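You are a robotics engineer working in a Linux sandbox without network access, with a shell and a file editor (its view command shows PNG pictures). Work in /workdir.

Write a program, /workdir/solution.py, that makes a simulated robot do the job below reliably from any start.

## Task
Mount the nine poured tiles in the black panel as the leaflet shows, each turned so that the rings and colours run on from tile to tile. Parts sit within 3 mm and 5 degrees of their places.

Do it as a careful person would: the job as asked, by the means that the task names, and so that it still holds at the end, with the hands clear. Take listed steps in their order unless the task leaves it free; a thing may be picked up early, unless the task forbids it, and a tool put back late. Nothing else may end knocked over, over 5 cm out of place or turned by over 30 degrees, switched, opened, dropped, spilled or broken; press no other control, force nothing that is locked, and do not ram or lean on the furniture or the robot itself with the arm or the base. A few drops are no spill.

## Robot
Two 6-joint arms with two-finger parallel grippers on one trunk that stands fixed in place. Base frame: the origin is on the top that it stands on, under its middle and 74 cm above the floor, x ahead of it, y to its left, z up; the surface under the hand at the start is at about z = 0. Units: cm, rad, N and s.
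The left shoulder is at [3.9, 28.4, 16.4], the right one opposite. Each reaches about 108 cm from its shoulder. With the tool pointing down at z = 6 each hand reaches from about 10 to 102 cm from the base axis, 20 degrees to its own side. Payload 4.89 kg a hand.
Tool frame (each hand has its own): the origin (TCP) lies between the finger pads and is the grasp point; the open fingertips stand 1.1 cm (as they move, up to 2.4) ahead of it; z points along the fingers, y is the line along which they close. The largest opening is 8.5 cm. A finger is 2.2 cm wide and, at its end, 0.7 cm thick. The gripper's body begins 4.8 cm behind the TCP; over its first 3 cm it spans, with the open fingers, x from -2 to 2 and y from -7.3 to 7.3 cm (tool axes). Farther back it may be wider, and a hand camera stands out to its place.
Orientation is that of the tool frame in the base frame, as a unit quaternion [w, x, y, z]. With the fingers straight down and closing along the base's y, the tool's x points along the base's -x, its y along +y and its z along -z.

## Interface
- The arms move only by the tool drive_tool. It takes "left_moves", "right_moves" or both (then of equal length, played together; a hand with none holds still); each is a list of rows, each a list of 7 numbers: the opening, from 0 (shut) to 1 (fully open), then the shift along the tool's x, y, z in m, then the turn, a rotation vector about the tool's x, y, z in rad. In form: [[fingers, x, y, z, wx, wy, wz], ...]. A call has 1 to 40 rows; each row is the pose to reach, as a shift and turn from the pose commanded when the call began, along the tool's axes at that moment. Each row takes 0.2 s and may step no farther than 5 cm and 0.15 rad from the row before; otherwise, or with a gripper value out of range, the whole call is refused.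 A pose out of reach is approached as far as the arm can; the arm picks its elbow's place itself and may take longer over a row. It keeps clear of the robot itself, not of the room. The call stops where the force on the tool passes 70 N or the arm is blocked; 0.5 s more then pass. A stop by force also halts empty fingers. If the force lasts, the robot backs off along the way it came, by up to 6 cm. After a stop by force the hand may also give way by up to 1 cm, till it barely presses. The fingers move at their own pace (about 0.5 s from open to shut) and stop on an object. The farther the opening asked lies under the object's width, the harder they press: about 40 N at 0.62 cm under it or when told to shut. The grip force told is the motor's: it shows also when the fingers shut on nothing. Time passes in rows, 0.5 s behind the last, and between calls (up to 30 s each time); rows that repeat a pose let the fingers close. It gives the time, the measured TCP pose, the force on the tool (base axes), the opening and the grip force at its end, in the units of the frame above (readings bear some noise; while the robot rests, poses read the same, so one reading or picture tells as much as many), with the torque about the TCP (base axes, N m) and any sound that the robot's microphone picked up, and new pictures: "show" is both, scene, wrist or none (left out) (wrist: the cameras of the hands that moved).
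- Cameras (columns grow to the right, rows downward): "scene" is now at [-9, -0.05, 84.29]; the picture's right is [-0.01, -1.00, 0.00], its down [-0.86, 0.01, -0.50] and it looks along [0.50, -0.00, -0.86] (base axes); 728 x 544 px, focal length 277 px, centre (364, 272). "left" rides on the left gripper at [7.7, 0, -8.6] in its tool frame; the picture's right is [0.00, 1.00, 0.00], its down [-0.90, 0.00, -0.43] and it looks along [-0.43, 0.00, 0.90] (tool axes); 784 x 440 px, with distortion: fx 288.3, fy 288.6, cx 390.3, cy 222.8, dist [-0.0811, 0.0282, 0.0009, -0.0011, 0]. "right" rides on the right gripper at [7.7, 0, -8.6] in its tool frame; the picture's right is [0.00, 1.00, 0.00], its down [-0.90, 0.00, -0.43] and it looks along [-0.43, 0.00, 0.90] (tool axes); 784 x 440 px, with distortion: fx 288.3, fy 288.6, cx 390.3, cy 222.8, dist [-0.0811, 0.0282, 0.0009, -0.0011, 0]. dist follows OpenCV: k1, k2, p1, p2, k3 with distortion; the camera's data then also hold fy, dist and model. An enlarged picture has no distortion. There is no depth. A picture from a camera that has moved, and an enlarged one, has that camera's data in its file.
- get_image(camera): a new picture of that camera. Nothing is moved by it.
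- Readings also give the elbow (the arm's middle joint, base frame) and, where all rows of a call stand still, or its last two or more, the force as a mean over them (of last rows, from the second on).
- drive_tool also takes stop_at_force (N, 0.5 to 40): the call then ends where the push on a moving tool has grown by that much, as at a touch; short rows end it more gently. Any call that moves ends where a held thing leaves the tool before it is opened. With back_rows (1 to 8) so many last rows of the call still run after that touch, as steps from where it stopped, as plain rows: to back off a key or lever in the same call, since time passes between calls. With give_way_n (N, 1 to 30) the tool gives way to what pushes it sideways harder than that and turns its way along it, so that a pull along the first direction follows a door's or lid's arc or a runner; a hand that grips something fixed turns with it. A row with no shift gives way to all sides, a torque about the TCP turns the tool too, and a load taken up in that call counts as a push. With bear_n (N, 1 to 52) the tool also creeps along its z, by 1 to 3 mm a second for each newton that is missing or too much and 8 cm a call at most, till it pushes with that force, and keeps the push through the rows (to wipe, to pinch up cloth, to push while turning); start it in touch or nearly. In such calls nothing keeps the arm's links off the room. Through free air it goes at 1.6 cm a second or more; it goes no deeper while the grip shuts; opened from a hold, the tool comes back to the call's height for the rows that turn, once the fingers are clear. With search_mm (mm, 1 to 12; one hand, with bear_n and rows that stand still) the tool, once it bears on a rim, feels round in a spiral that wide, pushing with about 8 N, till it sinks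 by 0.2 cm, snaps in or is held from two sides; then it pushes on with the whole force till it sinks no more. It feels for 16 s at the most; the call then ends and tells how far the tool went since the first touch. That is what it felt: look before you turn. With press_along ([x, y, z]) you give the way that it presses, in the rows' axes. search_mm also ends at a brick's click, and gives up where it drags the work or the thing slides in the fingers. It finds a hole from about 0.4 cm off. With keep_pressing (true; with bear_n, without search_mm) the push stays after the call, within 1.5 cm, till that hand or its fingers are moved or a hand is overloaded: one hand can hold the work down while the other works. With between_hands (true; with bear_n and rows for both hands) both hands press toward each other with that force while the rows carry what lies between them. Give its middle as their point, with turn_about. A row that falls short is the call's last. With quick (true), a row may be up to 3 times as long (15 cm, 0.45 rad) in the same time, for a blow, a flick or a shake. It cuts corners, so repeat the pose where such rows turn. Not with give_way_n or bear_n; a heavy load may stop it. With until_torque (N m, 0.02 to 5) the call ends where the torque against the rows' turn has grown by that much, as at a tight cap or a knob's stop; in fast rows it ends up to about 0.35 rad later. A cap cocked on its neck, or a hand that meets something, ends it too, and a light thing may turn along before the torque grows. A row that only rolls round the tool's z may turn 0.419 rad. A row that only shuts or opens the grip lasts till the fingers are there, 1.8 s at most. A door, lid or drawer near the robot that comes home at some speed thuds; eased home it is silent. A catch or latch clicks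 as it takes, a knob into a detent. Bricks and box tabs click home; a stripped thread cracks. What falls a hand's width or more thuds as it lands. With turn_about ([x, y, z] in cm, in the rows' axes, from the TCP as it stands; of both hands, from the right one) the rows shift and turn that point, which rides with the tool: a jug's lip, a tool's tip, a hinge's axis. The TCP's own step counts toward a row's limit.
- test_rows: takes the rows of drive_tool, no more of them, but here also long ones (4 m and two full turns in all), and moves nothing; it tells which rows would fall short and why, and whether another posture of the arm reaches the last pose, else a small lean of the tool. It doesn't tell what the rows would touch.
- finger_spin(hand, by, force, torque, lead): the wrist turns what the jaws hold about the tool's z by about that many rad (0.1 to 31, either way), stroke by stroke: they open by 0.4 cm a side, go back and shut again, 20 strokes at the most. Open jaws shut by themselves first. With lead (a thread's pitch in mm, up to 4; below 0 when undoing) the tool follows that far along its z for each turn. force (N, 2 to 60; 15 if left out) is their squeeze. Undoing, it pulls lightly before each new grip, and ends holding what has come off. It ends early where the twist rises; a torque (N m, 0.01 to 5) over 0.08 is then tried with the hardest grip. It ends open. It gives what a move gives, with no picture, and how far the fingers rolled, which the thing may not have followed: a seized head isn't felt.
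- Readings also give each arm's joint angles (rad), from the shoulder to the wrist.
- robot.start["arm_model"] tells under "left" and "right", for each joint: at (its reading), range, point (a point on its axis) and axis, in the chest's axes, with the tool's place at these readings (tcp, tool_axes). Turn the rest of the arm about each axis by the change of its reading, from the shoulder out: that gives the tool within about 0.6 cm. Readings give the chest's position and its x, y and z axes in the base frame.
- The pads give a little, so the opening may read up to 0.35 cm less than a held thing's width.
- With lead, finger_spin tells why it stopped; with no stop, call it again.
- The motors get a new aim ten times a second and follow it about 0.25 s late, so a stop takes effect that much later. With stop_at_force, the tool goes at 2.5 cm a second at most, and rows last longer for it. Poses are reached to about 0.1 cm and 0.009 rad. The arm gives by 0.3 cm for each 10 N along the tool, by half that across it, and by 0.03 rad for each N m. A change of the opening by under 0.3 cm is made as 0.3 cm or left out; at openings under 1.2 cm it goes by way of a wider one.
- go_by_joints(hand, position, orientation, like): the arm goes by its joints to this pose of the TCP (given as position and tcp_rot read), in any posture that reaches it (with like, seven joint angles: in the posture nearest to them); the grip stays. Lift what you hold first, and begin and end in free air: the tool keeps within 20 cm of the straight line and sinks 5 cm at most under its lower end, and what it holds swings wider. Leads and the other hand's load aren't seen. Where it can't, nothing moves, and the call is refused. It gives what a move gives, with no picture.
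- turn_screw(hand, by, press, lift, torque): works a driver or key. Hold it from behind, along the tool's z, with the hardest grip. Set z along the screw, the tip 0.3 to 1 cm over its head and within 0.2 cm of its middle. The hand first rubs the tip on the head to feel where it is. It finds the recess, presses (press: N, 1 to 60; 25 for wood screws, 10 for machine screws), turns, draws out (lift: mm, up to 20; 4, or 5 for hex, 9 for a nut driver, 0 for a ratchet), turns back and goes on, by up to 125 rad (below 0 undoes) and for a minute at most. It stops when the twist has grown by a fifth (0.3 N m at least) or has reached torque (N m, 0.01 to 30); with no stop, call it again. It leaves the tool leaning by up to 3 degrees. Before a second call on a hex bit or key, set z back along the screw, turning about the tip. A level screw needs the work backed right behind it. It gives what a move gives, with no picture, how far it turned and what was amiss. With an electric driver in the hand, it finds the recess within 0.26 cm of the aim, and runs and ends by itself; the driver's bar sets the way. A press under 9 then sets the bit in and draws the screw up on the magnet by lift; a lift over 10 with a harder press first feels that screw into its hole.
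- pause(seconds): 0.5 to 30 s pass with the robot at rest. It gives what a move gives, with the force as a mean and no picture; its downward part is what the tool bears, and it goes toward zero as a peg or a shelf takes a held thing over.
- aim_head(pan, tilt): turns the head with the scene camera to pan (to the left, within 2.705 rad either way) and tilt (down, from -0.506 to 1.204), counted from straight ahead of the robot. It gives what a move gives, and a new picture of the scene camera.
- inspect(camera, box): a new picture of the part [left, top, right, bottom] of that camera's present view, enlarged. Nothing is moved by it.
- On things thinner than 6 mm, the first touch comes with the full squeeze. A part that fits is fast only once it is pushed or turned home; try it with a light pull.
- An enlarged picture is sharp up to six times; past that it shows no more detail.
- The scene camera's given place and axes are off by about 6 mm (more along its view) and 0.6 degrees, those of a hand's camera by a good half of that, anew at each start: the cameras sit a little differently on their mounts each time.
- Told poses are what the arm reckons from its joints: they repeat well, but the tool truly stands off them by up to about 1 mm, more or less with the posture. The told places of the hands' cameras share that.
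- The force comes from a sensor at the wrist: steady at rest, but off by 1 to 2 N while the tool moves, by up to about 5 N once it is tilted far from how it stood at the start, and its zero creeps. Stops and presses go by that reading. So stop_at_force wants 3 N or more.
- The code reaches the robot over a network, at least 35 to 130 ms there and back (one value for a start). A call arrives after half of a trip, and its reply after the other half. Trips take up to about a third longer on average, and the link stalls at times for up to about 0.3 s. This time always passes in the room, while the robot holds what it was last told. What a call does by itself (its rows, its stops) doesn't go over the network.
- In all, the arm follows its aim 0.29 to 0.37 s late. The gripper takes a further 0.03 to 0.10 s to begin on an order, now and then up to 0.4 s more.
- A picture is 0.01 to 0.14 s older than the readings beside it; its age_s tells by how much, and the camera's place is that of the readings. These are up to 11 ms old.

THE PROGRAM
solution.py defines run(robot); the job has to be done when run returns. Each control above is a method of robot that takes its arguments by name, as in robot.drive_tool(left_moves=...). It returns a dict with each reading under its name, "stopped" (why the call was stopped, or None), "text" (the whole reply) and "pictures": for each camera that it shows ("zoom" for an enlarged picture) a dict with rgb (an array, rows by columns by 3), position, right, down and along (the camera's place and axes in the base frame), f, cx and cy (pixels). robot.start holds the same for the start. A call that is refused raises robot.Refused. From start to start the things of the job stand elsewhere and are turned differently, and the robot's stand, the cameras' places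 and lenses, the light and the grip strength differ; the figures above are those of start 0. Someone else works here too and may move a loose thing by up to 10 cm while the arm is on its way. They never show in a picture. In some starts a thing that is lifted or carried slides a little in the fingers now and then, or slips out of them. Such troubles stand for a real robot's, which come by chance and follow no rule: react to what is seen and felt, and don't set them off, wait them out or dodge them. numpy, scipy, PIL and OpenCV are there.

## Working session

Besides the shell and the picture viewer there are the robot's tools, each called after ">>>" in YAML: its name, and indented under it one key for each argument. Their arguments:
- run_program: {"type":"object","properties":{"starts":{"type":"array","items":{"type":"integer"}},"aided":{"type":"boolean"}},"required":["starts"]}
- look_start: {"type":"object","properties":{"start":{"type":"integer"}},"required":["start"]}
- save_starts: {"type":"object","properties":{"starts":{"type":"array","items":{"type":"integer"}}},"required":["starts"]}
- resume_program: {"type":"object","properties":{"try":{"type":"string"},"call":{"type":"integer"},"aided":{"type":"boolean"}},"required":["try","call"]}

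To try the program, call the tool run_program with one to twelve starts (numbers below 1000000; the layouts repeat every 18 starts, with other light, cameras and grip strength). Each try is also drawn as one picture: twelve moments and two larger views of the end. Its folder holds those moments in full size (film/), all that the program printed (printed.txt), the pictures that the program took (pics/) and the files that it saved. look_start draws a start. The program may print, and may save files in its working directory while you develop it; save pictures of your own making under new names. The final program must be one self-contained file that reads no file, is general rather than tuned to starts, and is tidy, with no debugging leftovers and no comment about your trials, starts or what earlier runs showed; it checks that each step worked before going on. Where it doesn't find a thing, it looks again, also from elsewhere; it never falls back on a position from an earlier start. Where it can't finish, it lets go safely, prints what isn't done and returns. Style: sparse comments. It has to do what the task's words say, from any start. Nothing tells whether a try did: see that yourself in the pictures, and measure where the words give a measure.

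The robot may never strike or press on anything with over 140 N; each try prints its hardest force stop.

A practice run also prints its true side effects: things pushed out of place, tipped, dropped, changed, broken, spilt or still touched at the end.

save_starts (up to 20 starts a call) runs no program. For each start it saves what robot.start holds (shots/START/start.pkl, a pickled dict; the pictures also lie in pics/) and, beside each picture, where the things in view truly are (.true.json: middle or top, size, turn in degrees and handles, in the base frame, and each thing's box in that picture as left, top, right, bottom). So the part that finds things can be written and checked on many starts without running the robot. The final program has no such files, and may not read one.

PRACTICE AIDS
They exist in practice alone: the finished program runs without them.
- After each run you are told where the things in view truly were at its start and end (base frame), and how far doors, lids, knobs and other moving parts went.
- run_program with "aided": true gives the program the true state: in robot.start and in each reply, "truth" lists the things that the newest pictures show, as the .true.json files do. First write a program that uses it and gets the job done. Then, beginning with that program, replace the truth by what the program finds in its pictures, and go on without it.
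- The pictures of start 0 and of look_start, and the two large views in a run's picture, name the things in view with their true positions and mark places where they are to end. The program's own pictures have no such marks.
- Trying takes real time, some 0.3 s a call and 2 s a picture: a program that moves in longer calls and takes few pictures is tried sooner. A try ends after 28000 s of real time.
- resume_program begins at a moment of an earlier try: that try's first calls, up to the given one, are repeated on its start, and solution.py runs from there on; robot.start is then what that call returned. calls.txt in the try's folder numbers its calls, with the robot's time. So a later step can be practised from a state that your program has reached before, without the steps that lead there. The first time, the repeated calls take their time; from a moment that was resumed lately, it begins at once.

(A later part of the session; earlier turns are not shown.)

```bash
cd /workdir/dev; cat p1_see.py
```

```text
# ---------------------------------------------------------------- pictures

class View:
    def __init__(self, picture, mount_error=np.eye(4), blockers=()):
        self.image = picture["rgb"].astype(np.float32)
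        self.f, self.middle = picture["f"], np.array([picture["cx"], picture["cy"]])
        self.size = np.array(self.image.shape[1::-1])
        axes = np.column_stack([picture[key] for key in ("right", "down", "along")])
        self.told = frame(picture["position"], Rotation.from_matrix(axes).as_rotvec())
        pose = self.told @ mount_error
        self.eye, self.into, self.blockers = pose[:3, 3], inv(pose), list(blockers)
        self.blurred = {}

    def relative_to(self, T):
        """The same picture with its camera told in another frame, and nothing taken to block it."""
        view = copy.copy(self)
        view.eye, view.into, view.blockers = apply(inv(T), self.eye), self.into @ T, []
        return view

    def project(self, points):
        local = apply(self.into, points)
        return self.middle + self.f * local[..., :2] / np.maximum(local[..., 2:], 1.0)

    def scale(self, point):
        """Pixels per cm."""
        return self.f / max(1.0, apply(self.into, point)[2])

    def sees(self, points, others=()):
        pixels = self.project(points)
        seen = ((pixels > 3) & (pixels < self.size - 3)).all(axis=-1)
        for box in (*self.blockers, *others):
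            seen &= ~box.hides(self.eye, points)
        return seen

    def sample(self, pixels, blur=0.0):
        blur = round(blur * 2) / 2
        if blur not in self.blurred:
            self.blurred[blur] = cv2.GaussianBlur(self.image, (0, 0), blur) if blur else self.image
        table = (pixels - 0.5).astype(np.float32).reshape(len(pixels), -1, 2)
        colours = cv2.remap(self.blurred[blur], table, None, cv2.INTER_LINEAR, borderMode=cv2.BORDER_REPLICATE)
        return colours.reshape(*pixels.shape[:-1], 3)

    def colours(self, points, spacing):
        """Colours at a grid of points, smoothed to suit its spacing."""
        return self.sample(self.project(points), 0.45 * spacing * self.scale(points.mean(axis=(0, 1))))

    def box_round(self, points):
        pixels = np.clip(self.project(points), 0, self.size)
        return [int(v) for v in (*pixels.min(axis=0), *pixels.max(axis=0))]


def grid(xs, ys, z=0.0):
    x, y = np.meshgrid(xs, ys)
    return np.stack([x, y, np.full_like(x, z)], axis=-1)


def ground(area, z, spacing):
    left, right, near, far = area
    return grid(np.arange(left, right, spacing), np.arange(near, far, spacing), z)


def around(T, reach):
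    x, y = T[:2, 3]
    return x - reach, x + reach, y - reach, y + reach


# ---------------------------------------------------------------- fitting by edges

def side_edges(side, z, bright, quarters=range(4), offset=(0, 0, 0)):
    """Pieces of a square's sides, each as its start, its end and the way to the brighter side.

    That way is zero if unknown, and FAINT long for an edge that need not show."""
    cuts = np.linspace(-0.46 * side, 0.46 * side, int(side * 1.6) + 1)
    pieces = np.array([[(side / 2, a, z), (side / 2, b, z), bright] for a, b in zip(cuts, cuts[1:])])
    out = np.concatenate([np.empty((0, 3, 3))] + [apply(level(0, 0, 0, k * np.pi / 2), pieces) for k in quarters])
    out[:, :2] += offset
    return out


def facing(eye, side, depth, least, sign=1):
    """Which walls of a square show wider than the least width, and which are turned away."""
    widths = sign * (np.array([eye[0], eye[1], -eye[0], -eye[1]]) - side / 2) * depth / np.linalg.norm(eye)
    return np.flatnonzero(widths > least), np.flatnonzero(widths < 0)


def panel_edges(eye, pixel):
    """From close by, the panel's foot is lost in its shadow, but all rims of the pockets show."""
    close = eye[2] < 19
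    shown, hidden = facing(eye, PANEL, PANEL_HEIGHT, 2 * pixel)
    edges = [side_edges(PANEL, 0, (1, 0, 0), hidden), side_edges(PANEL, 0, (-1, 0, 0), shown),
             side_edges(PANEL, -PANEL_HEIGHT, (1, 0, 0), [] if close else shown)]
    for x, y in itertools.product((-PITCH, 0, PITCH), repeat=2):
        shown, hidden = facing(eye - (x, y, 0), POCKET, POCKET_DEPTH - CHAMFER, 1.5 * pixel, -1)
        edges += [side_edges(POCKET, -CHAMFER, (1, 0, 0), shown, (x, y, 0)),
                  side_edges(POCKET, -POCKET_DEPTH, (-1, 0, 0), shown, (x, y, 0)),
                  side_edges(POCKET + 2 * CHAMFER, 0, (FAINT, 0, 0), hidden if close else [], (x, y, 0))]
    return np.concatenate(edges)


def tile_edges(eye, pixel):
    shown, hidden = facing(eye, TILE, PAINT, 3 * pixel)
    thin = [k for k in range(4) if k not in shown and k not in hidden]
    unknown = (0, 0, 0)
    return np.concatenate([side_edges(TILE, 0, unknown), side_edges(TILE, -PAINT, unknown, shown),
                           side_edges(TILE, BEVEL - TILE_HEIGHT, unknown, [*shown, *thin])])


def plan_edges(eye, pixel):
    return side_edges(PLAN_SIDE, 0, (1, 0, 0))


def find_edges(view, T, edges, reach):
    """For each piece: where the picture shows it, the normal there, and whether it shows at all."""
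    start, end = (view.project(apply(T, edges[:, i])) for i in (0, 1))
    normal = (end - start)[:, ::-1] * (1, -1)
    normal /= np.linalg.norm(normal, axis=1, keepdims=True) + 1e-9
    sign = np.sign(((view.project(apply(T, edges[:, 0] + edges[:, 2])) - start) * normal).sum(axis=1))
    offsets = np.arange(-2 * np.ceil(reach) - 6, 2 * np.ceil(reach) + 7) / 2
    along = start[:, None] + (end - start)[:, None] * np.linspace(0, 1, 9)[:, None]
    profile = view.sample(along[:, :, None] + normal[:, None, None] * offsets[:, None]).mean(axis=1)
    slope = gaussian_filter1d(profile, 1.5, axis=1, order=1)
    strength = np.where(sign[:, None] == 0, np.linalg.norm(slope, axis=2), sign[:, None] * slope.mean(axis=2))
    inner, before, after = strength[:, 5:-5], strength[:, 4:-6], strength[:, 6:-4]
    peaks = np.where((inner >= before) & (inner > after), inner, 0) * np.exp(-0.5 * (offsets[5:-5] / reach) ** 2)
    rows, best = np.arange(len(edges)), peaks.argmax(axis=1)
    a, b, c = before[rows, best], inner[rows, best], after[rows, best]
    offset = offsets[5 + best] + np.clip(0.25 * (a - c) / (a - 2 * b + c - 1e-9), -0.5, 0.5)
    shows = peaks[rows, best] > 0.15 + 0.012 * profile.mean(axis=(1, 2))
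    return (start + end) / 2 + normal * offset[:, None], normal, shows


def fit_edges(view, model, guess, give, reaches, others=()):
    """The pose at which a model's edges lie on the picture's, and the share of them that agree.

    give tells how far each shift and turn may well be from the guess."""
    step, agree = np.zeros(6), 0.0
    for reach in reaches:
        T = nudged(guess, step)
        scale = view.scale(T[:3, 3])
        edges = model(apply(inv(T), view.eye), 1 / scale)
        edges = edges[view.sees(apply(T, edges[:, :2]), others).all(axis=1)]
        faint = np.isclose(np.linalg.norm(edges[:, 2], axis=1), FAINT)
        if (~faint).sum() < 8:
            return T, 0.0
        reach = max(1.5, reach * scale)
        spot, normal, shows = find_edges(view, T, edges, reach)
        middles, tolerance = edges[:, :2].mean(axis=1), max(0.5, 0.25 * reach)

        def misses(trial):
            return ((view.project(apply(nudged(guess, trial), middles)) - spot) * normal).sum(axis=1)

        def costs(trial):
            miss = misses(trial)[shows] / tolerance
            return np.concatenate([np.sign(miss) * np.sqrt(np.log1p(miss ** 2)), trial / give])

        step = least_squares(costs, step, x_scale=give, max_nfev=30).x
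        hits = shows & (np.abs(misses(step)) < max(1.0, 0.04 * scale))
        agree = hits[hits | ~faint].mean()
    return nudged(guess, step), agree


# ---------------------------------------------------------------- leaflet

def plan_frame(foot):
    return sheet_frame(foot) @ level(*PLAN_MIDDLE, 0)


def printed_quads(view):
    """Corners of the dark, colourful quadrangles that stand on white paper."""
    paper = view.image.min(axis=2)
    white = cv2.dilate(cv2.blur(paper, (5, 5)), np.ones((view.size[1] // 5,) * 2))
    colourful = np.ptp(view.image, axis=2) > 0.45 * view.image.max(axis=2)
    ink = cv2.morphologyEx((paper < 0.45 * white).astype(np.uint8), cv2.MORPH_OPEN, np.ones((3, 3)))
    outlines, tree = cv2.findContours(ink, cv2.RETR_CCOMP, cv2.CHAIN_APPROX_NONE)
    for outline in outlines:
        if cv2.contourArea(outline) < 600:
            continue
        solid = cv2.drawContours(np.zeros_like(ink), [outline], -1, 1, -1)
        width = int(np.sqrt(solid.sum()) / 6) | 1
        solid = cv2.morphologyEx(solid, cv2.MORPH_OPEN, np.ones((width, width)))
        if not solid.any() or not 0.2 < colourful[solid > 0].mean() < 0.7:
            continue
        pixels = np.argwhere(solid)[:, ::-1] + 0.5
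        yield np.array([pixels[(pixels @ way).argmax()] for way in ((-1, -1), (1, -1), (1, 1), (-1, 1))])


def find_leaflet(view):
    """The middle of the leaflet's front foot, from the quadrangle that best fits its view from above."""
    fits = []
    for corners in printed_quads(view):
        def misses(v):
            plan = plan_frame(level(v[0], v[1], 0, v[2]))
            return (view.project(apply(plan, square(PLAN_SIDE))) - corners).ravel() / view.scale(plan[:3, 3])
        fit = least_squares(misses, (50.0, 0.0, -np.pi / 2))
        fits.append((np.abs(fit.fun).max(), level(fit.x[0], fit.x[1], 0, fit.x[2])))
    miss, foot = min(fits, key=lambda fit: fit[0], default=(np.inf, None))
    return foot if miss < 0.6 else None


def face_grid(count):
    steps = (np.arange(count) + 0.5 - count / 2) * FACE / count
    return grid(steps, steps)


def read_faces(view, foot):
    """Each tile's face as the leaflet prints it, upright in the tile's own frame."""
    plan, agree = fit_edges(view, plan_edges, plan_frame(foot), (1, 1, 1, 0.1, 0.1, 0.1), (0.5, 0.3, 0.1, 0.04))
    if agree < 0.8 or not view.sees(apply(plan, square(PLAN_SIDE))).all():
        return None
    cells = {name: (column - 1, 1 - row, 0) for name, (row, column) in CELLS.items()}
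    points = face_grid(36) + PRINT_SHIFT
    return {name: view.colours(apply(plan, (points + PITCH * np.array(cell)) * PLAN_SCALE), 0.05)
            for name, cell in cells.items()}


# ---------------------------------------------------------------- panel

def search_panel(view, area, yaw, others=()):
    """The place in the area that best shows a dark frame with ribs on a lighter ground."""
    spacing, half = 0.33, PANEL / 2
    left, right, near, far = area
    points = ground((left - 17, right + 17, near - 17, far + 17), PANEL_TOP, spacing)
    seen = view.sees(points, others).astype(np.float32)
    light = np.log(view.colours(points, spacing).max(axis=2) + 10)
    steps = np.arange(-51, 52) * spacing
    best = (0.0, None)
    for angle in yaw + np.radians(np.arange(-45, 45, 3)):
        local = np.abs(apply(level(0, 0, 0, -angle), grid(steps, steps))[..., :2])
        extent = local.max(axis=2)
        rim, outside = ((extent > a) & (extent < b) for a, b in ((half - 1.2, half), (half + 0.1, half + 1.3)))
        counts, sums = ([cv2.matchTemplate(layer, mask.astype(np.float32), cv2.TM_CCORR) for mask in (rim, outside)]
                        for layer in (seen, seen * light))
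        shown = np.minimum(counts[0] / rim.sum(), counts[1] / outside.sum())
        score = (sums[1] / (counts[1] + 1) - sums[0] / (counts[0] + 1)) * np.clip(shown / 0.6, 0, 1)
        row, column = np.unravel_index(score.argmax(), score.shape)
        if score.max() > best[0]:
            best = (score.max(), level(*points[row + 51, column + 51], angle))
    return best[1] if best[0] > 0.25 else None


# ---------------------------------------------------------------- tiles

def pattern(colours):
    """The colours' ups and downs, freed of shading and brought to unit length."""
    detail = colours - cv2.GaussianBlur(colours, (0, 0), len(colours) / 4)
    detail -= detail.mean(axis=(0, 1))
    return detail.ravel() / np.sqrt((detail ** 2).sum() + 4 * detail.size)


def hue_likeness(a, b):
    a, b = (colours - colours.mean(axis=2, keepdims=True) for colours in (a, b))
    return (a * b).sum() / np.sqrt((a ** 2).sum() * (b ** 2).sum() + 1e-6)


def likeness_at(view, face, T):
    printed = cv2.resize(face, (24, 24), interpolation=cv2.INTER_AREA)
    colours = view.colours(apply(T, face_grid(24)), FACE / 24)
    return pattern(colours) @ pattern(printed) * max(0.0, hue_likeness(colours, printed))


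def fit_face(view, face, guess, give):
    """The pose at which a tile's face best lies on the picture, and how alike they are there."""
    step = np.zeros(6)
    for count in (12, 24):
        points, wanted = face_grid(count), pattern(cv2.resize(face, (count, count), interpolation=cv2.INTER_AREA))
        blur = 0.45 * FACE / count * view.scale(guess[:3, 3])

        def misses(trial):
            shown = view.sample(view.project(apply(nudged(guess, trial), points)), blur)
            return np.concatenate([pattern(shown) - wanted, 0.04 * trial / give])

        probes = np.diag((0.06, 0.06, 0.15, 0.03, 0.03, 0.02))
        step = least_squares(misses, step, x_scale=give, max_nfev=12, xtol=1e-3, ftol=1e-3, jac=lambda trial:
                             np.column_stack([(misses(trial + p) - misses(trial - p)) / (2 * p.sum())
                                              for p in probes])).x
    return nudged(guess, step), likeness_at(view, face, nudged(guess, step))


def search_faces(view, faces, area, z, others=()):
    """For each face, the few level poses at height z where the picture is most like it."""
    spacing, radius = 0.28, 8
    points = ground(area, z, spacing)
    colours = view.colours(points, spacing)
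    disc = (np.hypot(*np.mgrid[-radius:radius + 1, -radius:radius + 1]) <= radius + 0.2).astype(np.float32)
    inner = (slice(radius, -radius),) * 2

    def local_mean(layer):
        return cv2.filter2D(layer, -1, disc / disc.sum())[inner]

    seen = local_mean(view.sees(points, others).astype(np.float32)) > 0.9
    spread = np.sqrt(np.maximum(local_mean(colours ** 2) - local_mean(colours) ** 2, 0).sum(axis=2) + 60)
    tint = colours - colours.mean(axis=2, keepdims=True)
    vividness = np.sqrt(local_mean(tint ** 2).sum(axis=2) + 60)
    steps = np.arange(-radius, radius + 1) * spacing
    angles = np.radians(np.arange(0, 360, 10))
    found = {}
    for name, face in faces.items():
        smooth = cv2.GaussianBlur(face, (0, 0), 0.45 * spacing * len(face) / FACE)
        best, best_angle = np.zeros(seen.shape), np.zeros(seen.shape)
        for angle in angles:
            table = apply(level(0, 0, 0, -angle), grid(steps, steps))[..., :2] * len(face) / FACE + len(face) / 2 - 0.5
            turned = cv2.remap(smooth, table.astype(np.float32), None, cv2.INTER_LINEAR, None, cv2.BORDER_REPLICATE)
            score = seen.astype(np.float32)
            for layer, norm, base in ((colours, spread, turned[disc > 0].mean(axis=0)),
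                                      (tint, vividness, turned.mean(axis=2, keepdims=True))):
                kernel = (turned - base) * disc[..., None]
                kernel /= np.linalg.norm(kernel) * np.sqrt(disc.sum())
                score *= np.maximum(cv2.matchTemplate(layer, kernel, cv2.TM_CCORR), 0) / norm
            best_angle[score > best] = angle
            best = np.maximum(best, score)
        peaks = np.argwhere((best == cv2.dilate(best, np.ones((5, 5)))) & (best > max(0.3, 0.75 * best.max())))
        peaks = sorted(peaks, key=lambda at: -best[tuple(at)])[:4]
        found[name] = [level(*points[inner][tuple(at)], best_angle[tuple(at)]) for at in peaks]
    return found


def find_tiles(view, faces, area, heights, give, others=()):
    """The tiles that show in the area, each with its pose and likeness."""
    found = {}
    for z in heights:
        missing = {name: face for name, face in faces.items() if name not in found or found[name][1] < SURE}
        for name, guesses in search_faces(view, missing, area, z, others).items():
            fits = [fit_face(view, faces[name], guess, give) for guess in guesses] + [found.get(name, (None, ALIKE))]
            T, likeness = max(fits, key=lambda fit: fit[1])
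            if T is not None:
                found[name] = T, likeness
    return {name: (T, likeness) for name, (T, likeness) in found.items()
            if not any(distance(T, rival) < 1.2 and better > likeness for rival, better in found.values())}


def fit_tile(view, guess, others=()):
    """A tile's pose, sharpened by its edges where enough of them show."""
    T, agree = fit_edges(view, tile_edges, guess, (0.1, 0.1, 0.3, 0.04, 0.04, 0.02), (0.15, 0.08, 0.05), others)
    return T if agree > 0.5 else guess


def fit_held(view, face, expected):
    """A tile's pose between the pads, where it can only slide and pivot, and how well the picture bears it out."""
    def refined(guess):
        T, agree = fit_edges(view, tile_edges, guess, (0.4, 0.1, 0.4, 0.015, 0.1, 0.015), (0.25, 0.12, 0.06))
        return T, agree * min(1.0, likeness_at(view, face, T) / ALIKE) ** 2

    best = refined(expected)
    if best[1] < 0.85:
        for slide, pivot in itertools.product((0, -0.9, 0.9), (0, -0.3, 0.3)):
            guess = nudged(expected, np.array([slide, 0, 0, 0, pivot, 0]))
            guess, _ = fit_face(view, face, guess, (0.7, 0.03, 0.1, 0.005, 0.15, 0.005))
            best = max(best, refined(guess), key=lambda fit: fit[1])
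    return best


def solve_mount(sightings):
    """The error of a hand camera's mount that makes all sightings of the panel agree, and the worst miss."""
    corners = square(PANEL * 0.6)
    first = sightings[0][1]

    def mount(v):
        return frame(v[:3], v[3:6])

    def misses(v):
        panel = apply(level(v[6], v[7], PANEL_TOP, v[8]), corners)
        return np.concatenate([(apply(told @ mount(v) @ inv(told) @ T, corners) - panel).ravel()
                               for told, T in sightings])

    firmness = 0.04 / np.array((0.4, 0.4, 0.4, 0.006, 0.006, 0.006))
    fit = least_squares(lambda v: np.concatenate([misses(v), v[:6] * firmness]),
                        (0, 0, 0, 0, 0, 0, *first[:2, 3], yaw_of(first)))
    return mount(fit.x), level(fit.x[6], fit.x[7], PANEL_TOP, fit.x[8]), np.abs(misses(fit.x)).max()
```

```bash
cd /workdir/dev; cat p2_arm.py; cat dbg.py; cat lib2.py; cat summ.py
```

```text
# ---------------------------------------------------------------- arms

class Trouble(Exception):
    """A step did not work out."""


class Cramped(Trouble):
    """There is no room for the fingers."""


class Arm:
    ROLL_LIMIT = 2.98
    PARK_HEADING, PARK_RADIUS, PARK_Z = np.radians(150), 48.0, 37.0

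    def __init__(self, robot, name):
        self.robot, self.name, self.reading = robot, name, robot.start
        self.side = 1 if name == "left" else -1
        model = robot.start["arm_model"][name]
        self.base = np.array(model["point"][0][:2])
        self.offset = abs(np.dot(np.subtract(model["tcp"][:2], self.base), model["axis"][1][:2]))
        self.opening = FULL_OPENING
        self.mount_error = None
        self.parked = False

    @property
    def pose(self):
        w, x, y, z = self.reading[self.name + "_tcp_rot"]
        return frame(self.reading[self.name + "_position"], Rotation.from_quat((x, y, z, w)).as_rotvec())

    @property
    def width(self):
        return self.reading[self.name + "_grip_width"]

    @property
    def holding(self):
        return self.opening == SQUEEZE and self.width > SQUEEZE + 0.25

    def radius(self, point):
        return np.linalg.norm(point[:2] - self.base)

    def heading(self, point):
        dx, dy = point[:2] - self.base
        return np.arctan2(dy, dx) + self.side * np.arcsin(min(1.0, self.offset / self.radius(point)))

    def roll(self, T):
        """The last joint's angle, for a tool that points down."""
        return wrap(yaw_of(T) - self.heading(T[:3, 3]) - np.pi)

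    def lean(self, T):
        return turn_between(self.rolled(T[:3, 3], self.roll(T)), T)

    def rolled(self, point, roll, lean=(0, 0, 0)):
        return level(*point, self.heading(point) + np.pi + roll) @ DOWN @ frame(turn=lean)

    def may_reach(self, T):
        return 24 < self.radius(T[:3, 3]) < 90 and abs(self.roll(T)) < self.ROLL_LIMIT

    def sweep(self, start, goal, curved=False):
        """A way, straight or curved round the arm's foot, that turns the wrist as its joint allows."""
        def numbers(T):
            x, y = T[:2, 3] - self.base
            place = (np.hypot(x, y), np.arctan2(y, x)) if curved else (x, y)
            return np.array([*place, T[2, 3], self.roll(T), *self.lean(T)])

        def pose(v):
            place = v[0] * np.array([np.cos(v[1]), np.sin(v[1])]) if curved else v[:2]
            return self.rolled(np.array([*(self.base + place), v[2]]), v[3], v[4:])

        a, b = numbers(start), numbers(goal)
        count = int(max(abs(b[3] - a[3]) / 0.6, distance(start, goal) / 8)) + 1
        return [pose(v) for v in np.linspace(a, b, count + 1)[1:]]

    def ways(self, goal, hub):
        """The direct way to the goal, then ways that do their turning over the hub."""
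        start = self.pose
        yield self.sweep(start, goal)
        first, second = self.rolled(hub, self.roll(start)), self.rolled(hub, self.roll(goal))
        for leave, arrive in itertools.product((False, True), repeat=2):
            yield self.sweep(start, first, leave) + self.sweep(first, second) + self.sweep(second, goal, arrive)

    def rows(self, poses):
        start, rows, last = self.pose, [], np.zeros(3)
        for T in poses:
            turn = turn_between(start, T)
            axis = turn / (np.linalg.norm(turn) + 1e-12)
            last = turn + 2 * np.pi * axis * np.round((last - turn) @ axis / (2 * np.pi))
            rows.append([float(v) for v in (self.opening / FULL_OPENING, *apply(inv(start), T[:3, 3]) / 100, *last)])
        return rows

    def can_follow(self, poses):
        try:
            reply = self.robot.test_rows(**{self.name + "_moves": self.rows(poses)})
        except self.robot.Refused:
            return False
        return "fall short" not in reply["text"]

    def move(self, poses, step=4.0, **options):
        """Returns why the move was stopped, if it was."""
        poses = interpolate(self.pose, poses, step, 0.135)
        for part in np.array_split(poses, len(poses) // 23 + 1):
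            rows = self.rows(part)
            self.reading = self.robot.drive_tool(**{self.name + "_moves": rows + rows[-1:]}, show="none", **options)
            if self.reading["stopped"]:
                break
        return self.reading["stopped"]

    def go(self, poses, step=4.0):
        stopped = self.move(poses, step)
        if stopped or distance(self.pose, poses[-1]) > 1.5:
            raise Trouble(f"the {self.name} arm did not arrive: {stopped}")

    def rise_to(self, z, step=1.5):
        if self.pose[2, 3] < z - 0.2:
            self.go([raised(self.pose, z - self.pose[2, 3])], step)

    def set_fingers(self, opening):
        self.opening = opening
        self.move([self.pose] * 2)

    def swung(self, heading):
        return level(*self.base, self.PARK_Z, heading) @ level(
            self.PARK_RADIUS, -self.side * self.offset, 0, np.pi) @ DOWN

    def arc(self):
        return [self.swung(h) for h in np.linspace(0, self.side * self.PARK_HEADING, 31)]

    def park(self):
        """Swings the arm back, which bares the table round its foot."""
        if not self.parked:
            above = raised(self.pose, self.PARK_Z - self.pose[2, 3])
            self.go([above] + self.sweep(above, self.swung(0)) + self.arc()[1:], step=4.6)
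            self.parked = True

    def unpark(self, goal):
        above = self.rolled(np.array([*goal[:2], self.PARK_Z]), 0)
        self.parked = False
        self.go(self.arc()[::-1] + self.sweep(self.swung(0), above) + [self.rolled(goal, 0)], step=4.6)




# ======== debug wrapper (development only)
import pickle, time
np.set_printoptions(precision=2, suppress=True, linewidth=200)
TRUTH, LOG, CLOCK = {}, [], [0.0, 0]
def _tn(n): return 'white' if n == 'centre' else n
def _true(n):
    t = TRUTH.get(_tn(n))
    return t and level(t['centre'][0], t['centre'][1], t['foot_top_z'][1] if not t['tilt'] else t['centre'][2] + .75, np.radians(t['yaw']))
def _err(T, n, period=360):
    U = _true(n)
    if U is None: return '(%.2f %.2f %.2f yaw %.1f tilt %.1f)' % (*T[:3, 3], np.degrees(yaw_of(T)), np.degrees(tilt_of(T)))
    return 'err(%.2f %.2f %.2f yaw %.1f tilt %.1f/%d)' % (*(T[:3, 3] - U[:3, 3]), wrap(np.degrees(yaw_of(T) - yaw_of(U)), period), np.degrees(tilt_of(T)), TRUTH[_tn(n)]['tilt'])
_print, _file = print, open('debug.txt', 'w')
def say(*a): _print('[%5.0f #%d]' % tuple(CLOCK), *a, file=_file, flush=True)
def print(*a): _print(*[str(x)[:70] for x in a]); _print(*a, file=_file, flush=True)
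class _Robot:
    def __init__(self, r):
        self._r, self.start, self.Refused = r, r.start, r.Refused
        for t in r.start.get('truth', ()): TRUTH[t['name'].split()[0]] = t
    def __getattr__(self, k):
        f = getattr(self._r, k)
        def call(**kw):
            CLOCK[1] += 1
            if CLOCK[1] > 520: raise RuntimeError('too many calls')
            try: r = f(**kw)
            except self.Refused as e:
                say('REFUSED', k, str(e)[:200]); raise
            CLOCK[0] = r.get('time_s', CLOCK[0])
            for t in r.get('truth', ()): TRUTH[t['name'].split()[0]] = t
            if r.get('stopped') and 'stop_at_force' not in kw or 'thud' in r['text'] or 'sound' in r['text']: say('STOP/SOUND', k, r.get('stopped'), [l for l in r['text'].split('\n') if 'sound' in l or 'thud' in l])
            if k == 'test_rows' and 'fall short' in r['text']: say('  no way:', r['text'][:110].replace('\n', ' '))
            if 'stop_at_force' in kw:
                h = 'left' if 'left_moves' in kw else 'right'
                say('  guarded', str(r['stopped'])[:110], 'z', r[h + '_position'][2], 'F', r[h + '_wrist_force'], 'w', r[h + '_grip_width'])
            return r
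        return call
def _after(cls, name, hook):
    f = getattr(cls, name)
    def g(self, *a, **k):
        r = f(self, *a, **k); hook(self, r, *a, **k); return r
    setattr(cls, name, g)
LAST = {}
def _spy(name, keep):
    f = globals()[name]
    def g(*a, **k):
        r = f(*a, **k); LAST[name] = r; keep and keep(r, *a, **k); return r
    globals()[name] = g
_spy('fit_edges', None); _spy('fit_held', None); FACEFITS = []; _spy('fit_face', lambda r, *a: FACEFITS.append(r)); _spy('find_tiles', None)
_spy('solve_mount', lambda r, s: say('mount', r[0][:3, 3], np.degrees(turn_between(np.eye(4), r[0])), 'miss %.3f' % r[2], _err(r[1], 'mounting', 90)))
def _keep(self, v, *a):
    import copy
    LOG.append(dict(call=CLOCK[1], rgb=cv2.imencode('.png', v.image.astype(np.uint8))[1], view={k: x for k, x in v.__dict__.items() if k not in ('image', 'blurred', 'blockers')},
                    tool=self.arm and self.arm.pose, width=self.arm and self.arm.width, truth=dict(TRUTH), panel=self.panel, loose=dict(self.loose), seated=set(self.seated), held=self.held, leaflet=self.leaflet))
    LAST['job'] = self
_after(Job, 'hand_view', _keep); _after(Job, 'scene_view', _keep)
_after(Job, 'survey', lambda s, r: say('survey', sorted(s.seated), 'panel', _err(s.panel, 'mounting', 90), ' '.join('%s(%.0f,%.0f,%.1f)%.2f' % (n, *T[:3, 3], LAST['find_tiles'].get(n, (0, 0))[1]) for n, T in s.loose.items())))
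_after(Job, 'look_for', lambda s, r, n, *a: say('look', n, _err(s.loose[n], n) if n in s.loose else 'SEATED' if n in s.seated else 'NOT FOUND', {m: round(float(l), 2) for m, (T, l) in LAST['find_tiles'].items()}, 'agree %.2f' % LAST['fit_edges'][1]))
_after(Job, 'plan_pick', lambda s, r, n, a, room: say('plan', n, s.arm.name, 'open', r[0].opening, 'room %.2f' % r[0].room, 'cost %.2f' % r[0].cost, 'roll %.2f' % s.arm.roll(r[0].pose), 'held', (inv(r[0].pose) @ s.loose[n])[:3, 3], 'lean', s.arm.lean(r[0].pose), 'way', len(r[1])))
_after(Job, 'see_held', lambda s, r, n, v: say('  held', s.held[:3, 3], np.degrees(turn_between(DOWN, s.held @ level(0, 0, 0, -np.round(yaw_of(DOWN @ s.held) / (np.pi / 2)) * np.pi / 2))), 'score %.2f' % LAST['fit_held'][1], _err(s.arm.pose @ s.held, n), 'w', s.arm.width))
_after(Job, 'track_panel', lambda s, r, v: say('  panel', _err(s.panel, 'mounting', 90), 'agree %.2f' % LAST['fit_edges'][1]))
_after(Job, 'check', lambda s, r, n: say('CHECK', n, n in s.seated, 'off', apply(inv(seat(s.panel, n)), LAST['fit_edges'][0][:3, 3]), 'mis %.2f' % misplacement(seat(s.panel, n), LAST['fit_edges'][0]), 'like %.2f agree %.2f' % (LAST['fit_face'][1], LAST['fit_edges'][1]), _err(LAST['fit_edges'][0], n)))
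_after(Job, 'review', lambda s, r, p: say('review', len(s.seated), ' '.join('%.2f/%.2f' % (misplacement(seat(s.panel, n), T), l) for (T, l), n in zip(FACEFITS[-len(s.seated):], list(s.seated))), 'agree %.2f' % LAST['fit_edges'][1]))
_after(Job, 'set_aside', lambda s, r: say('set aside', s.carried, s.arm.pose[:3, 3]))
_run = run
def run(robot):
    t = time.process_time()
    try: _run(_Robot(robot))
    finally:
        say('cpu %.0f' % (time.process_time() - t))
        pickle.dump(dict(log=LOG, faces=LAST['job'].faces), open('log.pkl', 'wb'))
import pickle, glob, time, sys
exec(open('/workdir/dev/p0_geo.py').read()+open('/workdir/dev/p1_see.py').read()+open('/workdir/dev/p2_arm.py').read()+open('/workdir/dev/p3_job.py').read(), globals())
np.set_printoptions(precision=2, suppress=True, linewidth=170)
def load(run):
    d=pickle.load(open(glob.glob(f'/workdir/runs/{run}*/log.pkl')[0],'rb'))
    return {e['call']:e for e in d['log']}, d['faces']
def view_of(e):
    v=View.__new__(View); v.__dict__.update(e['view']); v.image=cv2.imdecode(e['rgb'],1).astype(np.float32); v.blurred={}
    v.blockers=[] if e['tool'] is None else [b.grown(0.2) for b in hand_boxes(e['tool'],e['width'])]
    return v
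def tname(n): return 'white' if n=='centre' else n
def true_pose(t,top=0.75): return level(t['centre'][0],t['centre'][1],t['foot_top_z'][1] if not t['tilt'] else t['centre'][2]+top,np.radians(t['yaw']))
def err(T,U,period=360): return '%5.2f %5.2f %5.2f yaw %6.1f tilt %4.1f'%(*(T[:3,3]-U[:3,3]),wrap(np.degrees(yaw_of(T)-yaw_of(U)),period),np.degrees(tilt_of(T)))
def draw(v,T,model,others=(),gamma=1,im=None,k=2):
    if im is None:
        im=(255*(v.image/255)**gamma).astype(np.uint8); im=cv2.resize(im,None,fx=k,fy=k,interpolation=cv2.INTER_CUBIC)
    ed=model(apply(inv(T),v.eye),1/v.scale(T[:3,3])); ed=ed[v.sees(apply(T,ed[:,:2]),others).all(1)]
    sp,n,sh=find_edges(v,T,ed,2); mid=v.project(apply(T,ed[:,:2].mean(1))); r=((mid-sp)*n).sum(1)
    for m,s,q in zip(mid,sh,r): cv2.circle(im,tuple(((m*k-.5)*8).astype(int).tolist()),12,(0,255,0) if s and abs(q)<1.3 else (255,0,0),-1,cv2.LINE_AA,3)
    return im
def save(ims,cols=2,path='/tmp/m.png'):
    ims=[np.clip(i,0,255).astype(np.uint8) for i in ims]
    h,w=max(i.shape[0] for i in ims),max(i.shape[1] for i in ims)
    ims=[np.pad(i,((0,h-i.shape[0]),(0,w-i.shape[1]),(0,0))) for i in ims]
    while len(ims)%cols: ims.append(np.zeros_like(ims[0]))
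    cv2.imwrite(path,np.vstack([np.hstack(ims[i:i+cols]) for i in range(0,len(ims),cols)])[...,::-1])
import sys,glob,re,os
import numpy as np
for d in sorted(sum((glob.glob(f'/workdir/runs/{p}*') for p in sys.argv[1:]),[])):
    f=d+'/debug.txt' if os.path.exists(d+'/debug.txt') else d+'/printed.txt'
    L=open(f).read().split('\n'); print('==',d.split('/')[-1])
    noway=0; mins={}
    for l in L:
        show=False
        if not l: continue
        if 'no way' in l: noway+=1; continue
        if not l.startswith('[') or any(k in l for k in ('STOP','REFUSED','NOT FOUND','set aside','review','SEATED','False')): show=True
        if 'guarded stopped' in l: show=True
        m=re.search(r'mount .*miss ([\d.]+)',l)
        if m: mins.setdefault('miss',[]).append(float(m[1])); show=float(m[1])>.1
        m=re.search(r'   panel .*agree ([\d.]+)',l)
        if m: mins.setdefault('pan',[]).append(float(m[1])); show=float(m[1])<.75
        m=re.search(r'   held \[([^\]]*)\] \[([^\]]*)\] score ([\d.]+)',l)
        if m:
            h=np.array(m[1].split(),float); r=np.array(m[2].split(),float); mins.setdefault('held',[]).append(float(m[3]))
            show=float(m[3])<.72 or abs(h[0])>.25 or abs(h[1])>.12 or abs(h[2]-1.36)>.2 or abs(r).max()>2
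        m=re.search(r'CHECK.*mis ([\d.]+) like ([\d.]+) agree ([\d.]+)',l)
        if m: mins.setdefault('mis',[]).append(float(m[1])); mins.setdefault('like',[]).append(float(m[2])); show=show or float(m[1])>.16 or float(m[2])<.8 or float(m[3])<.65
        m=re.search(r'look (\w+) err\((\S+) (\S+) (\S+) yaw (\S+) .*agree ([\d.]+)',l)
        if m: show=max(abs(float(m[i])) for i in (2,3,4))>.18 or abs(float(m[5]))>1.5 or float(m[6])<.65
        m=re.search(r'plan .*cost ([\d.]+)',l)
        if m: show=float(m[1])>1.0
        if 'survey' in l:
            ks=[float(x) for x in re.findall(r'\)(\d\.\d\d)',l)]
            if ks: mins.setdefault('surv',[]).append(min(k for k in ks if k>0) if max(ks)>0 else 0)
            show=bool(ks) and (len(ks)!=9 or min(ks)<.8)
        if show: print('  ',l[:200])
    print('   noway',noway,{k:(max(v) if k in('miss','mis') else min(v)) for k,v in mins.items()},L[-2][:30])
```

```bash
cd /workdir/dev; cat p3_job.py
```

```text
# ---------------------------------------------------------------- the job

Grasp = collections.namedtuple("Grasp", "pose opening room cost")


class Job:
    def __init__(self, robot):
        self.robot = robot
        self.arms = [Arm(robot, "left"), Arm(robot, "right")]
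        self.arm = None
        self.leaflet = self.faces = self.panel = None
        self.loose, self.seated = {}, set()
        self.carried = self.held = None

    # ------------------------------------------------------------ what is where

    def tile_boxes(self, but=None):
        poses = {**self.loose, **{name: seat(self.panel, name) for name in self.seated}}
        return [tile_box(T) for name, T in poses.items() if name != but]

    def obstacles(self, but=None):
        return self.tile_boxes(but) + [panel_box(self.panel), leaflet_box(self.leaflet).grown(1.5)]

    def obstacles_near(self, T, but):
        return [box for box in self.obstacles(but) if box.gap(T[:3, 3]) < 14]

    def travel_z(self):
        return max([TRAVEL_Z] + [T[2, 3] + 4.7 for T in self.loose.values()])

    def hub(self, z):
        return np.array([*self.panel[:2, 3], z])

    def forget(self, name):
        self.seated.discard(name)
        self.loose.pop(name, None)

    def note(self, name, T):
        self.forget(name)
        if misplacement(seat(self.panel, name), T) < 0.28:
            self.seated.add(name)
        else:
            self.loose[name] = T

    # ------------------------------------------------------------ looking

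    def scene_view(self, points, pan):
        whole = View(self.robot.aim_head(pan=pan, tilt=1.0)["pictures"]["scene"])
        return View(self.robot.inspect(camera="scene", box=whole.box_round(points))["pictures"]["zoom"])

    def hand_view(self, box):
        arm = self.arm
        picture = self.robot.inspect(camera=arm.name, box=box)["pictures"]["zoom"]
        return View(picture, np.eye(4) if arm.mount_error is None else arm.mount_error,
                    [part.grown(0.2) for part in hand_boxes(arm.pose, arm.width)])

    def survey(self):
        """Finds all things with the head's camera, the arms out of its way."""
        self.use(None)
        self.loose, panel_seen = {}, False
        near, far, right, left = TABLE
        for pan, area in ((0.0, TABLE), (0.25, (near, far, -25, left + 10)), (-0.25, (near, far, right - 10, 25))):
            view = self.scene_view(ground(area, 0, 5).reshape(-1, 3), pan)
            if self.faces is None:
                self.read_leaflet(view, pan)
            if not panel_seen:
                panel_seen = self.find_panel(view, area)
                if panel_seen and self.seated:
                    self.review(pan)
            if self.faces is None or not panel_seen:
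                continue
            missing = {name: face for name, face in self.faces.items() if name not in {*self.seated, *self.loose}}
            found = find_tiles(view, missing, area, (2.0, 4.0), (0.5, 0.5, 0.3, 0.05, 0.05, 0.2))
            self.loose.update({name: T for name, (T, _) in found.items()})
            if len(found) == len(missing):
                break
        if self.faces is None or not panel_seen:
            raise Trouble("the leaflet or the panel is not to be seen")

    def read_leaflet(self, view, pan):
        self.leaflet = find_leaflet(view)
        if self.leaflet is not None:
            close = self.scene_view(apply(plan_frame(self.leaflet), square(1.3 * PLAN_SIDE)), pan)
            self.faces = read_faces(close, self.leaflet)

    def review(self, pan):
        """Makes sure with the head's camera that the mounted tiles are still in their places."""
        view = self.scene_view(apply(self.panel, square(1.4 * PANEL)), pan)
        self.find_panel(view, around(self.panel, 2))
        for name in list(self.seated):
            wanted = seat(self.panel, name)
            T, likeness = fit_face(view, self.faces[name], wanted, (0.3, 0.3, 0.01, 0.002, 0.002, 0.1))
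            if likeness < ALIKE or misplacement(wanted, T) > 0.35:
                self.forget(name)

    def fit_panel(self, view, guess, give, reaches):
        tiles = [*self.loose.values(), *(seat(guess, name) for name in self.seated)]
        return fit_edges(view, panel_edges, guess, give, reaches, [tile_box(T).grown(0.2) for T in tiles])

    def find_panel(self, view, area):
        """Of the panel's four like sides, the one farthest from the robot at first counts as its top."""
        guess = search_panel(view, area, -np.pi / 2 if self.panel is None else yaw_of(self.panel))
        if guess is None:
            return False
        T, agree = self.fit_panel(view, guess, (1, 1, 0.5, 0.005, 0.005, 0.05), (0.7, 0.4, 0.2, 0.1))
        if agree > 0.6:
            self.panel = T
        return agree > 0.6

    def track_panel(self, view):
        T, agree = self.fit_panel(view, level(*self.panel[:2, 3], PANEL_TOP, yaw_of(self.panel)),
                                  (0.3, 0.3, 0.05, 0.002, 0.002, 0.02), (0.35, 0.15, 0.08))
        if agree > 0.7:
            self.panel = T
        elif not self.find_panel(view, around(self.panel, 12)):
            raise Trouble("the panel is not where it was")

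    def calibrate(self):
        """Learns how the hand's camera truly sits, by viewing the panel from four sides."""
        arm, sightings = self.arm, []
        for roll, side in ((-2.2, 5), (-0.75, -5), (0.75, 5), (2.2, -5), (1.5, 0), (0, 0), (-1.5, 0)):
            way = self.way_to(arm.rolled(self.hub(LOOK_Z), roll) @ level(-2.6, side, 0))
            if way is None:
                continue
            arm.go(way)
            view = self.hand_view(WIDE_VIEW)
            guess = search_panel(view, around(self.panel, 12), yaw_of(self.panel))
            if guess is None:
                continue
            T, agree = self.fit_panel(view, guess, (1, 1, 0.5, 0.01, 0.01, 0.05), (0.7, 0.4, 0.2, 0.1, 0.06))
            if agree > 0.7:
                sightings.append((view.told, T))
            if len(sightings) >= 4:
                mount_error, panel, miss = solve_mount(sightings[-4:])
                if miss < 0.25:
                    arm.mount_error, self.panel = mount_error, panel
                    return
        raise Trouble(f"the {arm.name} camera's views of the panel do not agree")

    def look_for(self, name, box, reach):
        """Looks with the hand's camera for a tile round the hand, and notes the loose ones near it too."""
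        view = self.hand_view(box)
        faces = {other: face for other, face in self.faces.items() if other not in self.seated}
        found = find_tiles(view, faces, around(self.arm.pose, reach), (2.0, 4.0), (0.5, 0.5, 0.7, 0.15, 0.15, 0.2))
        self.forget(name)
        for other, (T, likeness) in found.items():
            if other == name or likeness > SURE:
                self.loose[other] = fit_tile(view, T, self.tile_boxes(but=other))
        return name in found

    def search(self, name):
        """Looks for a lost tile from higher up, with the head, and from all over the table."""
        if self.arm is not None:
            self.arm.rise_to(LOOK_Z, step=4.0)
            if self.look_for(name, WIDE_VIEW, 18):
                return
        self.survey()
        if name in self.loose:
            return
        for y, x in itertools.product((0, -16, -32, 16, 32), (36, 18)):
            point = np.array([x, y, LOOK_Z])
            self.use(self.arms_for(point)[0])
            way = self.way_to(self.arm.rolled(point, 0))
            if way is not None:
                self.arm.go(way)
                if self.look_for(name, WIDE_VIEW, 18):
                    return
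        raise Trouble(f"the {name} tile is not to be seen")

    # ------------------------------------------------------------ getting about

    def arms_for(self, point):
        return sorted(self.arms, key=lambda arm: max(0, abs(arm.radius(point) - 52) - 24) - 0.1 * (arm is self.arm))

    def use(self, arm):
        """Brings one arm, or none, over the panel and parks the rest."""
        if self.arm not in (None, arm):
            self.arm.rise_to(self.travel_z())
            way = self.way_to(self.arm.rolled(self.hub(LOOK_Z), 0))
            if way is not None:
                self.arm.go(way)
        for other in self.arms:
            if other is not arm:
                other.park()
        self.arm = arm
        if arm is None:
            return
        if arm.parked:
            arm.unpark(self.hub(LOOK_Z))
            if arm.mount_error is not None:
                self.find_panel(self.hand_view(WIDE_VIEW), around(self.panel, 12))
        if arm.mount_error is None:
            self.calibrate()

    def way_to(self, goal, then=()):
        """A way to the goal that keeps off the leaflet, and that the arm can follow and go on from."""
        arm, points = self.arm, hand_points(FULL_OPENING)
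        for way in arm.ways(goal, self.hub(max(goal[2, 3], arm.pose[2, 3]))):
            if clearance(points, way, [leaflet_box(self.leaflet)]) > 1.2 and arm.can_follow(way + list(then)):
                return way
        return None

    def over(self, T):
        return raised(T, max(2.0, self.travel_z() - T[2, 3]))

    # ------------------------------------------------------------ picking

    def release_height(self, name, held):
        """How far above its pocket's floor the tile has to be let go for the hand to stay clear."""
        tool = seat(self.panel, name) @ inv(held)
        boxes = self.obstacles_near(tool, but=name)
        points = np.vstack([hand_points(TILE), hand_points(RELEASE + 0.2)])
        heights = np.arange(0, 0.4, 0.07)
        return next((h for h in heights if clearance(points, [raised(tool, h)], boxes) > 0.05), POCKET_DEPTH)

    def grasps(self, arm, name):
        """The ways for an arm to take a tile, the plainest and roomiest first."""
        tile = self.loose[name]
        boxes = self.obstacles_near(tile, but=name)
        for styles in GRIP_STYLES:
            found = []
            for (shift, lean), quarter, depth in itertools.product(styles, range(4), GRIP_DEPTHS):
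                tips = tile @ level(0, 0, -depth, quarter * np.pi / 2) @ DOWN @ frame((shift, 0, 0), (0, lean, 0))
                pose = tips @ level(0, 0, -tips_ahead(TILE))
                if not arm.may_reach(pose):
                    continue
                held = inv(pose) @ tile
                height = self.release_height(name, held)
                direct = height < 0.22 and arm.may_reach(seat(self.panel, name) @ inv(held))
                cost = 3 * (GRIP_DEPTHS[0] - depth) + 2 * height + 6 * (not direct) + 0.5 * abs(shift)
                cost += 0.1 * abs(arm.roll(pose) - arm.roll(arm.pose)) + max(0, abs(arm.roll(pose)) - 2.7)
                shut = clearance(hand_points(TILE), [pose], boxes)
                for opening in GRIP_OPENINGS:
                    room = min(shut, clearance(hand_points(opening), [pose, raised(pose, 1.5)], boxes))
                    found.append(Grasp(pose, opening, room, cost + GRIP_OPENINGS[0] - opening + 4 * max(0, 0.4 - room)))
            yield from sorted(found, key=lambda grasp: grasp.cost)

    def plan_pick(self, name, arms, least_room):
        for arm in arms:
            failed = []
            for grasp in self.grasps(arm, name):
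                if grasp.room < least_room or any(np.allclose(T[:3, :3], grasp.pose[:3, :3]) for T in failed):
                    continue
                self.use(arm)
                way = self.way_to(self.over(grasp.pose), [grasp.pose])
                if way is not None:
                    return grasp, way
                failed.append(grasp.pose)
        raise Cramped(f"no hand can get at the {name} tile")

    def approach(self, name):
        """Brings a hand over the tile, and returns the grasp once a look from there has confirmed it."""
        arms = self.arms_for(self.loose[name][:3, 3])
        for looks in range(5):
            grasp, way = self.plan_pick(name, arms, 0.03 if looks else -np.inf)
            confirmed = looks > 0 and distance(self.arm.pose, way[-1]) < 2.5 and (len(way) == 1 or looks > 1)
            self.arm.opening = grasp.opening
            self.arm.go(way)
            if confirmed:
                return grasp
            if self.look_for(name, NEAR_VIEW, 11):
                self.note(name, self.loose[name])
            if name not in self.loose:
                break
            arms.sort(key=lambda arm: arm is not self.arm)
        raise Trouble(f"the {name} tile is not where it was")

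    def pick(self, name):
        grasp = self.approach(name)
        arm = self.arm
        arm.go([raised(grasp.pose, 1.2)], step=1.5)
        if arm.move([grasp.pose], step=0.1, stop_at_force=6):
            raise Trouble(f"the fingers met something at the {name} tile")
        arm.set_fingers(SQUEEZE)
        if not TILE - 0.4 < arm.width < TILE + 0.2:
            arm.set_fingers(grasp.opening)
            raise Trouble(f"the fingers did not close on the sides of the {name} tile")
        self.carried, self.held = name, inv(arm.pose) @ self.loose.pop(name)
        arm.go([self.over(arm.pose)], step=1.0)

    # ------------------------------------------------------------ placing

    def see_held(self, name, view):
        """Measures how the tile sits in the hand."""
        held, score = fit_held(view.relative_to(self.arm.pose), self.faces[name], self.held)
        if score < 0.55 or not self.arm.holding:
            raise Trouble(f"the {name} tile does not show in the hand")
        self.held = held

    def home(self, name):
        """The tool's pose that puts the held tile in its place."""
        return seat(self.panel, name) @ inv(self.held)

    def line_up(self, name, goal):
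        """Brings the held tile just over its pocket, going by pictures that show both."""
        arm = self.arm
        for _ in range(5):
            way = self.way_to(goal, [self.home(name)])
            if way is None:
                break
            arm.go(way, step=3.0)
            view = self.hand_view(NEAR_VIEW)
            self.see_held(name, view)
            view.blockers.append(tile_box(arm.pose @ self.held).grown(0.2))
            self.track_panel(view)
            if self.release_height(name, self.held) > 0.36:
                break
            goal = raised(self.home(name), POCKET_DEPTH + 0.4)
            if misplacement(arm.pose, goal) < 0.25:
                return
            if np.linalg.norm((goal - arm.pose)[:2, 3]) > 0.7:
                arm.rise_to(self.travel_z())
                goal = self.over(goal)
        raise Trouble(f"the {name} tile cannot be lined up with its pocket")

    def place(self, name):
        arm, goal = self.arm, self.over(self.home(name))
        for _ in range(3):
            self.line_up(name, goal)
            home, height = self.home(name), self.release_height(name, self.held)
            arm.go([raised(home, POCKET_DEPTH + 0.2)])
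            arm.move([raised(home, height or -0.05)], step=0.08, stop_at_force=5)
            if not arm.holding:
                raise Trouble(f"the {name} tile slipped out")
            if arm.pose[2, 3] - home[2, 3] < max(0.25, height + 0.06):
                arm.set_fingers(RELEASE)
                arm.go([self.over(arm.pose)], step=0.7)
                return
            goal = raised(arm.pose, 0.5)
        raise Trouble(f"the {name} tile does not go into its pocket")

    def check(self, name):
        view = self.hand_view(NEAR_VIEW)
        self.seated.add(name)
        self.track_panel(view)
        T, likeness = fit_face(view, self.faces[name], seat(self.panel, name), (0.5, 0.5, 0.5, 0.1, 0.1, 0.1))
        self.forget(name)
        if likeness > ALIKE:
            self.note(name, fit_tile(view, T, self.tile_boxes()))

    def set_aside(self):
        """Lays the held tile on a free spot beside the panel."""
        arm = self.arm
        arm.rise_to(self.travel_z())
        beside = grid(np.r_[-30.0:-16:2, 18:31:2], np.arange(-8.0, 9, 2), -0.5).reshape(-1, 3)
        spots = apply(self.panel, beside)
        room = np.min([box.gap(spots) for box in self.obstacles()], axis=0)
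        merit = np.minimum(room, 7) - 0.05 * np.abs(beside).sum(axis=1) - 0.01 * np.abs(spots[:, 1] - arm.pose[1, 3])
        for spot in spots[np.argsort(-merit)[:15]]:
            roll = np.clip(arm.roll(arm.pose), -2.5, 2.5)
            goal = arm.rolled(np.array([*spot[:2], self.travel_z()]), roll, arm.lean(arm.pose))
            way = self.way_to(goal, [raised(goal, -5)])
            if way is not None:
                arm.go(way, step=3.0)
                break
        arm.move([raised(arm.pose, 2.5 - arm.pose[2, 3])], step=0.1, stop_at_force=5)
        if arm.holding:
            self.loose[self.carried] = arm.pose @ self.held
        arm.set_fingers(6.0)

    # ------------------------------------------------------------ the whole

    def recover(self):
        """Leaves the hand empty and clear of the table."""
        for _ in range(2):
            try:
                if self.arm is not None and self.arm.holding:
                    self.set_aside()
                if self.arm is not None:
                    self.arm.rise_to(self.travel_z())
                return
            except Trouble as trouble:
                print(trouble)

    def clear_round(self, T, reach, but):
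        """Lays aside the nearest loose tile within reach of a place, if there is one."""
        near = [name for name in self.loose if name != but and distance(self.loose[name], T) < reach]
        if near:
            self.pick(min(near, key=lambda name: distance(self.loose[name], T)))
            self.recover()

    def mount(self, name):
        cramped = False
        for attempt in range(8):
            try:
                if attempt in (4, 6) and name not in self.seated:
                    self.survey()
                if name not in self.loose and name not in self.seated:
                    self.search(name)
                if name in self.seated:
                    return
                if cramped:
                    self.clear_round(self.loose[name], 9, but=name)
                self.clear_round(seat(self.panel, name), 6, but=name)
                cramped = False
                self.pick(name)
                self.place(name)
                self.check(name)
            except Trouble as trouble:
                print(trouble)
                cramped = isinstance(trouble, Cramped)
                self.recover()


def run(robot):
    job = Job(robot)
    try:
        job.survey()
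        for _ in range(2):
            for name in CELLS:
                job.mount(name)
            job.survey()
            if len(job.seated) == len(CELLS):
                break
    except Trouble as trouble:
        print(trouble)
    missing = [name for name in CELLS if name not in job.seated]
    print("Not mounted: " + ", ".join(missing) if missing else "All nine tiles are mounted.")
```

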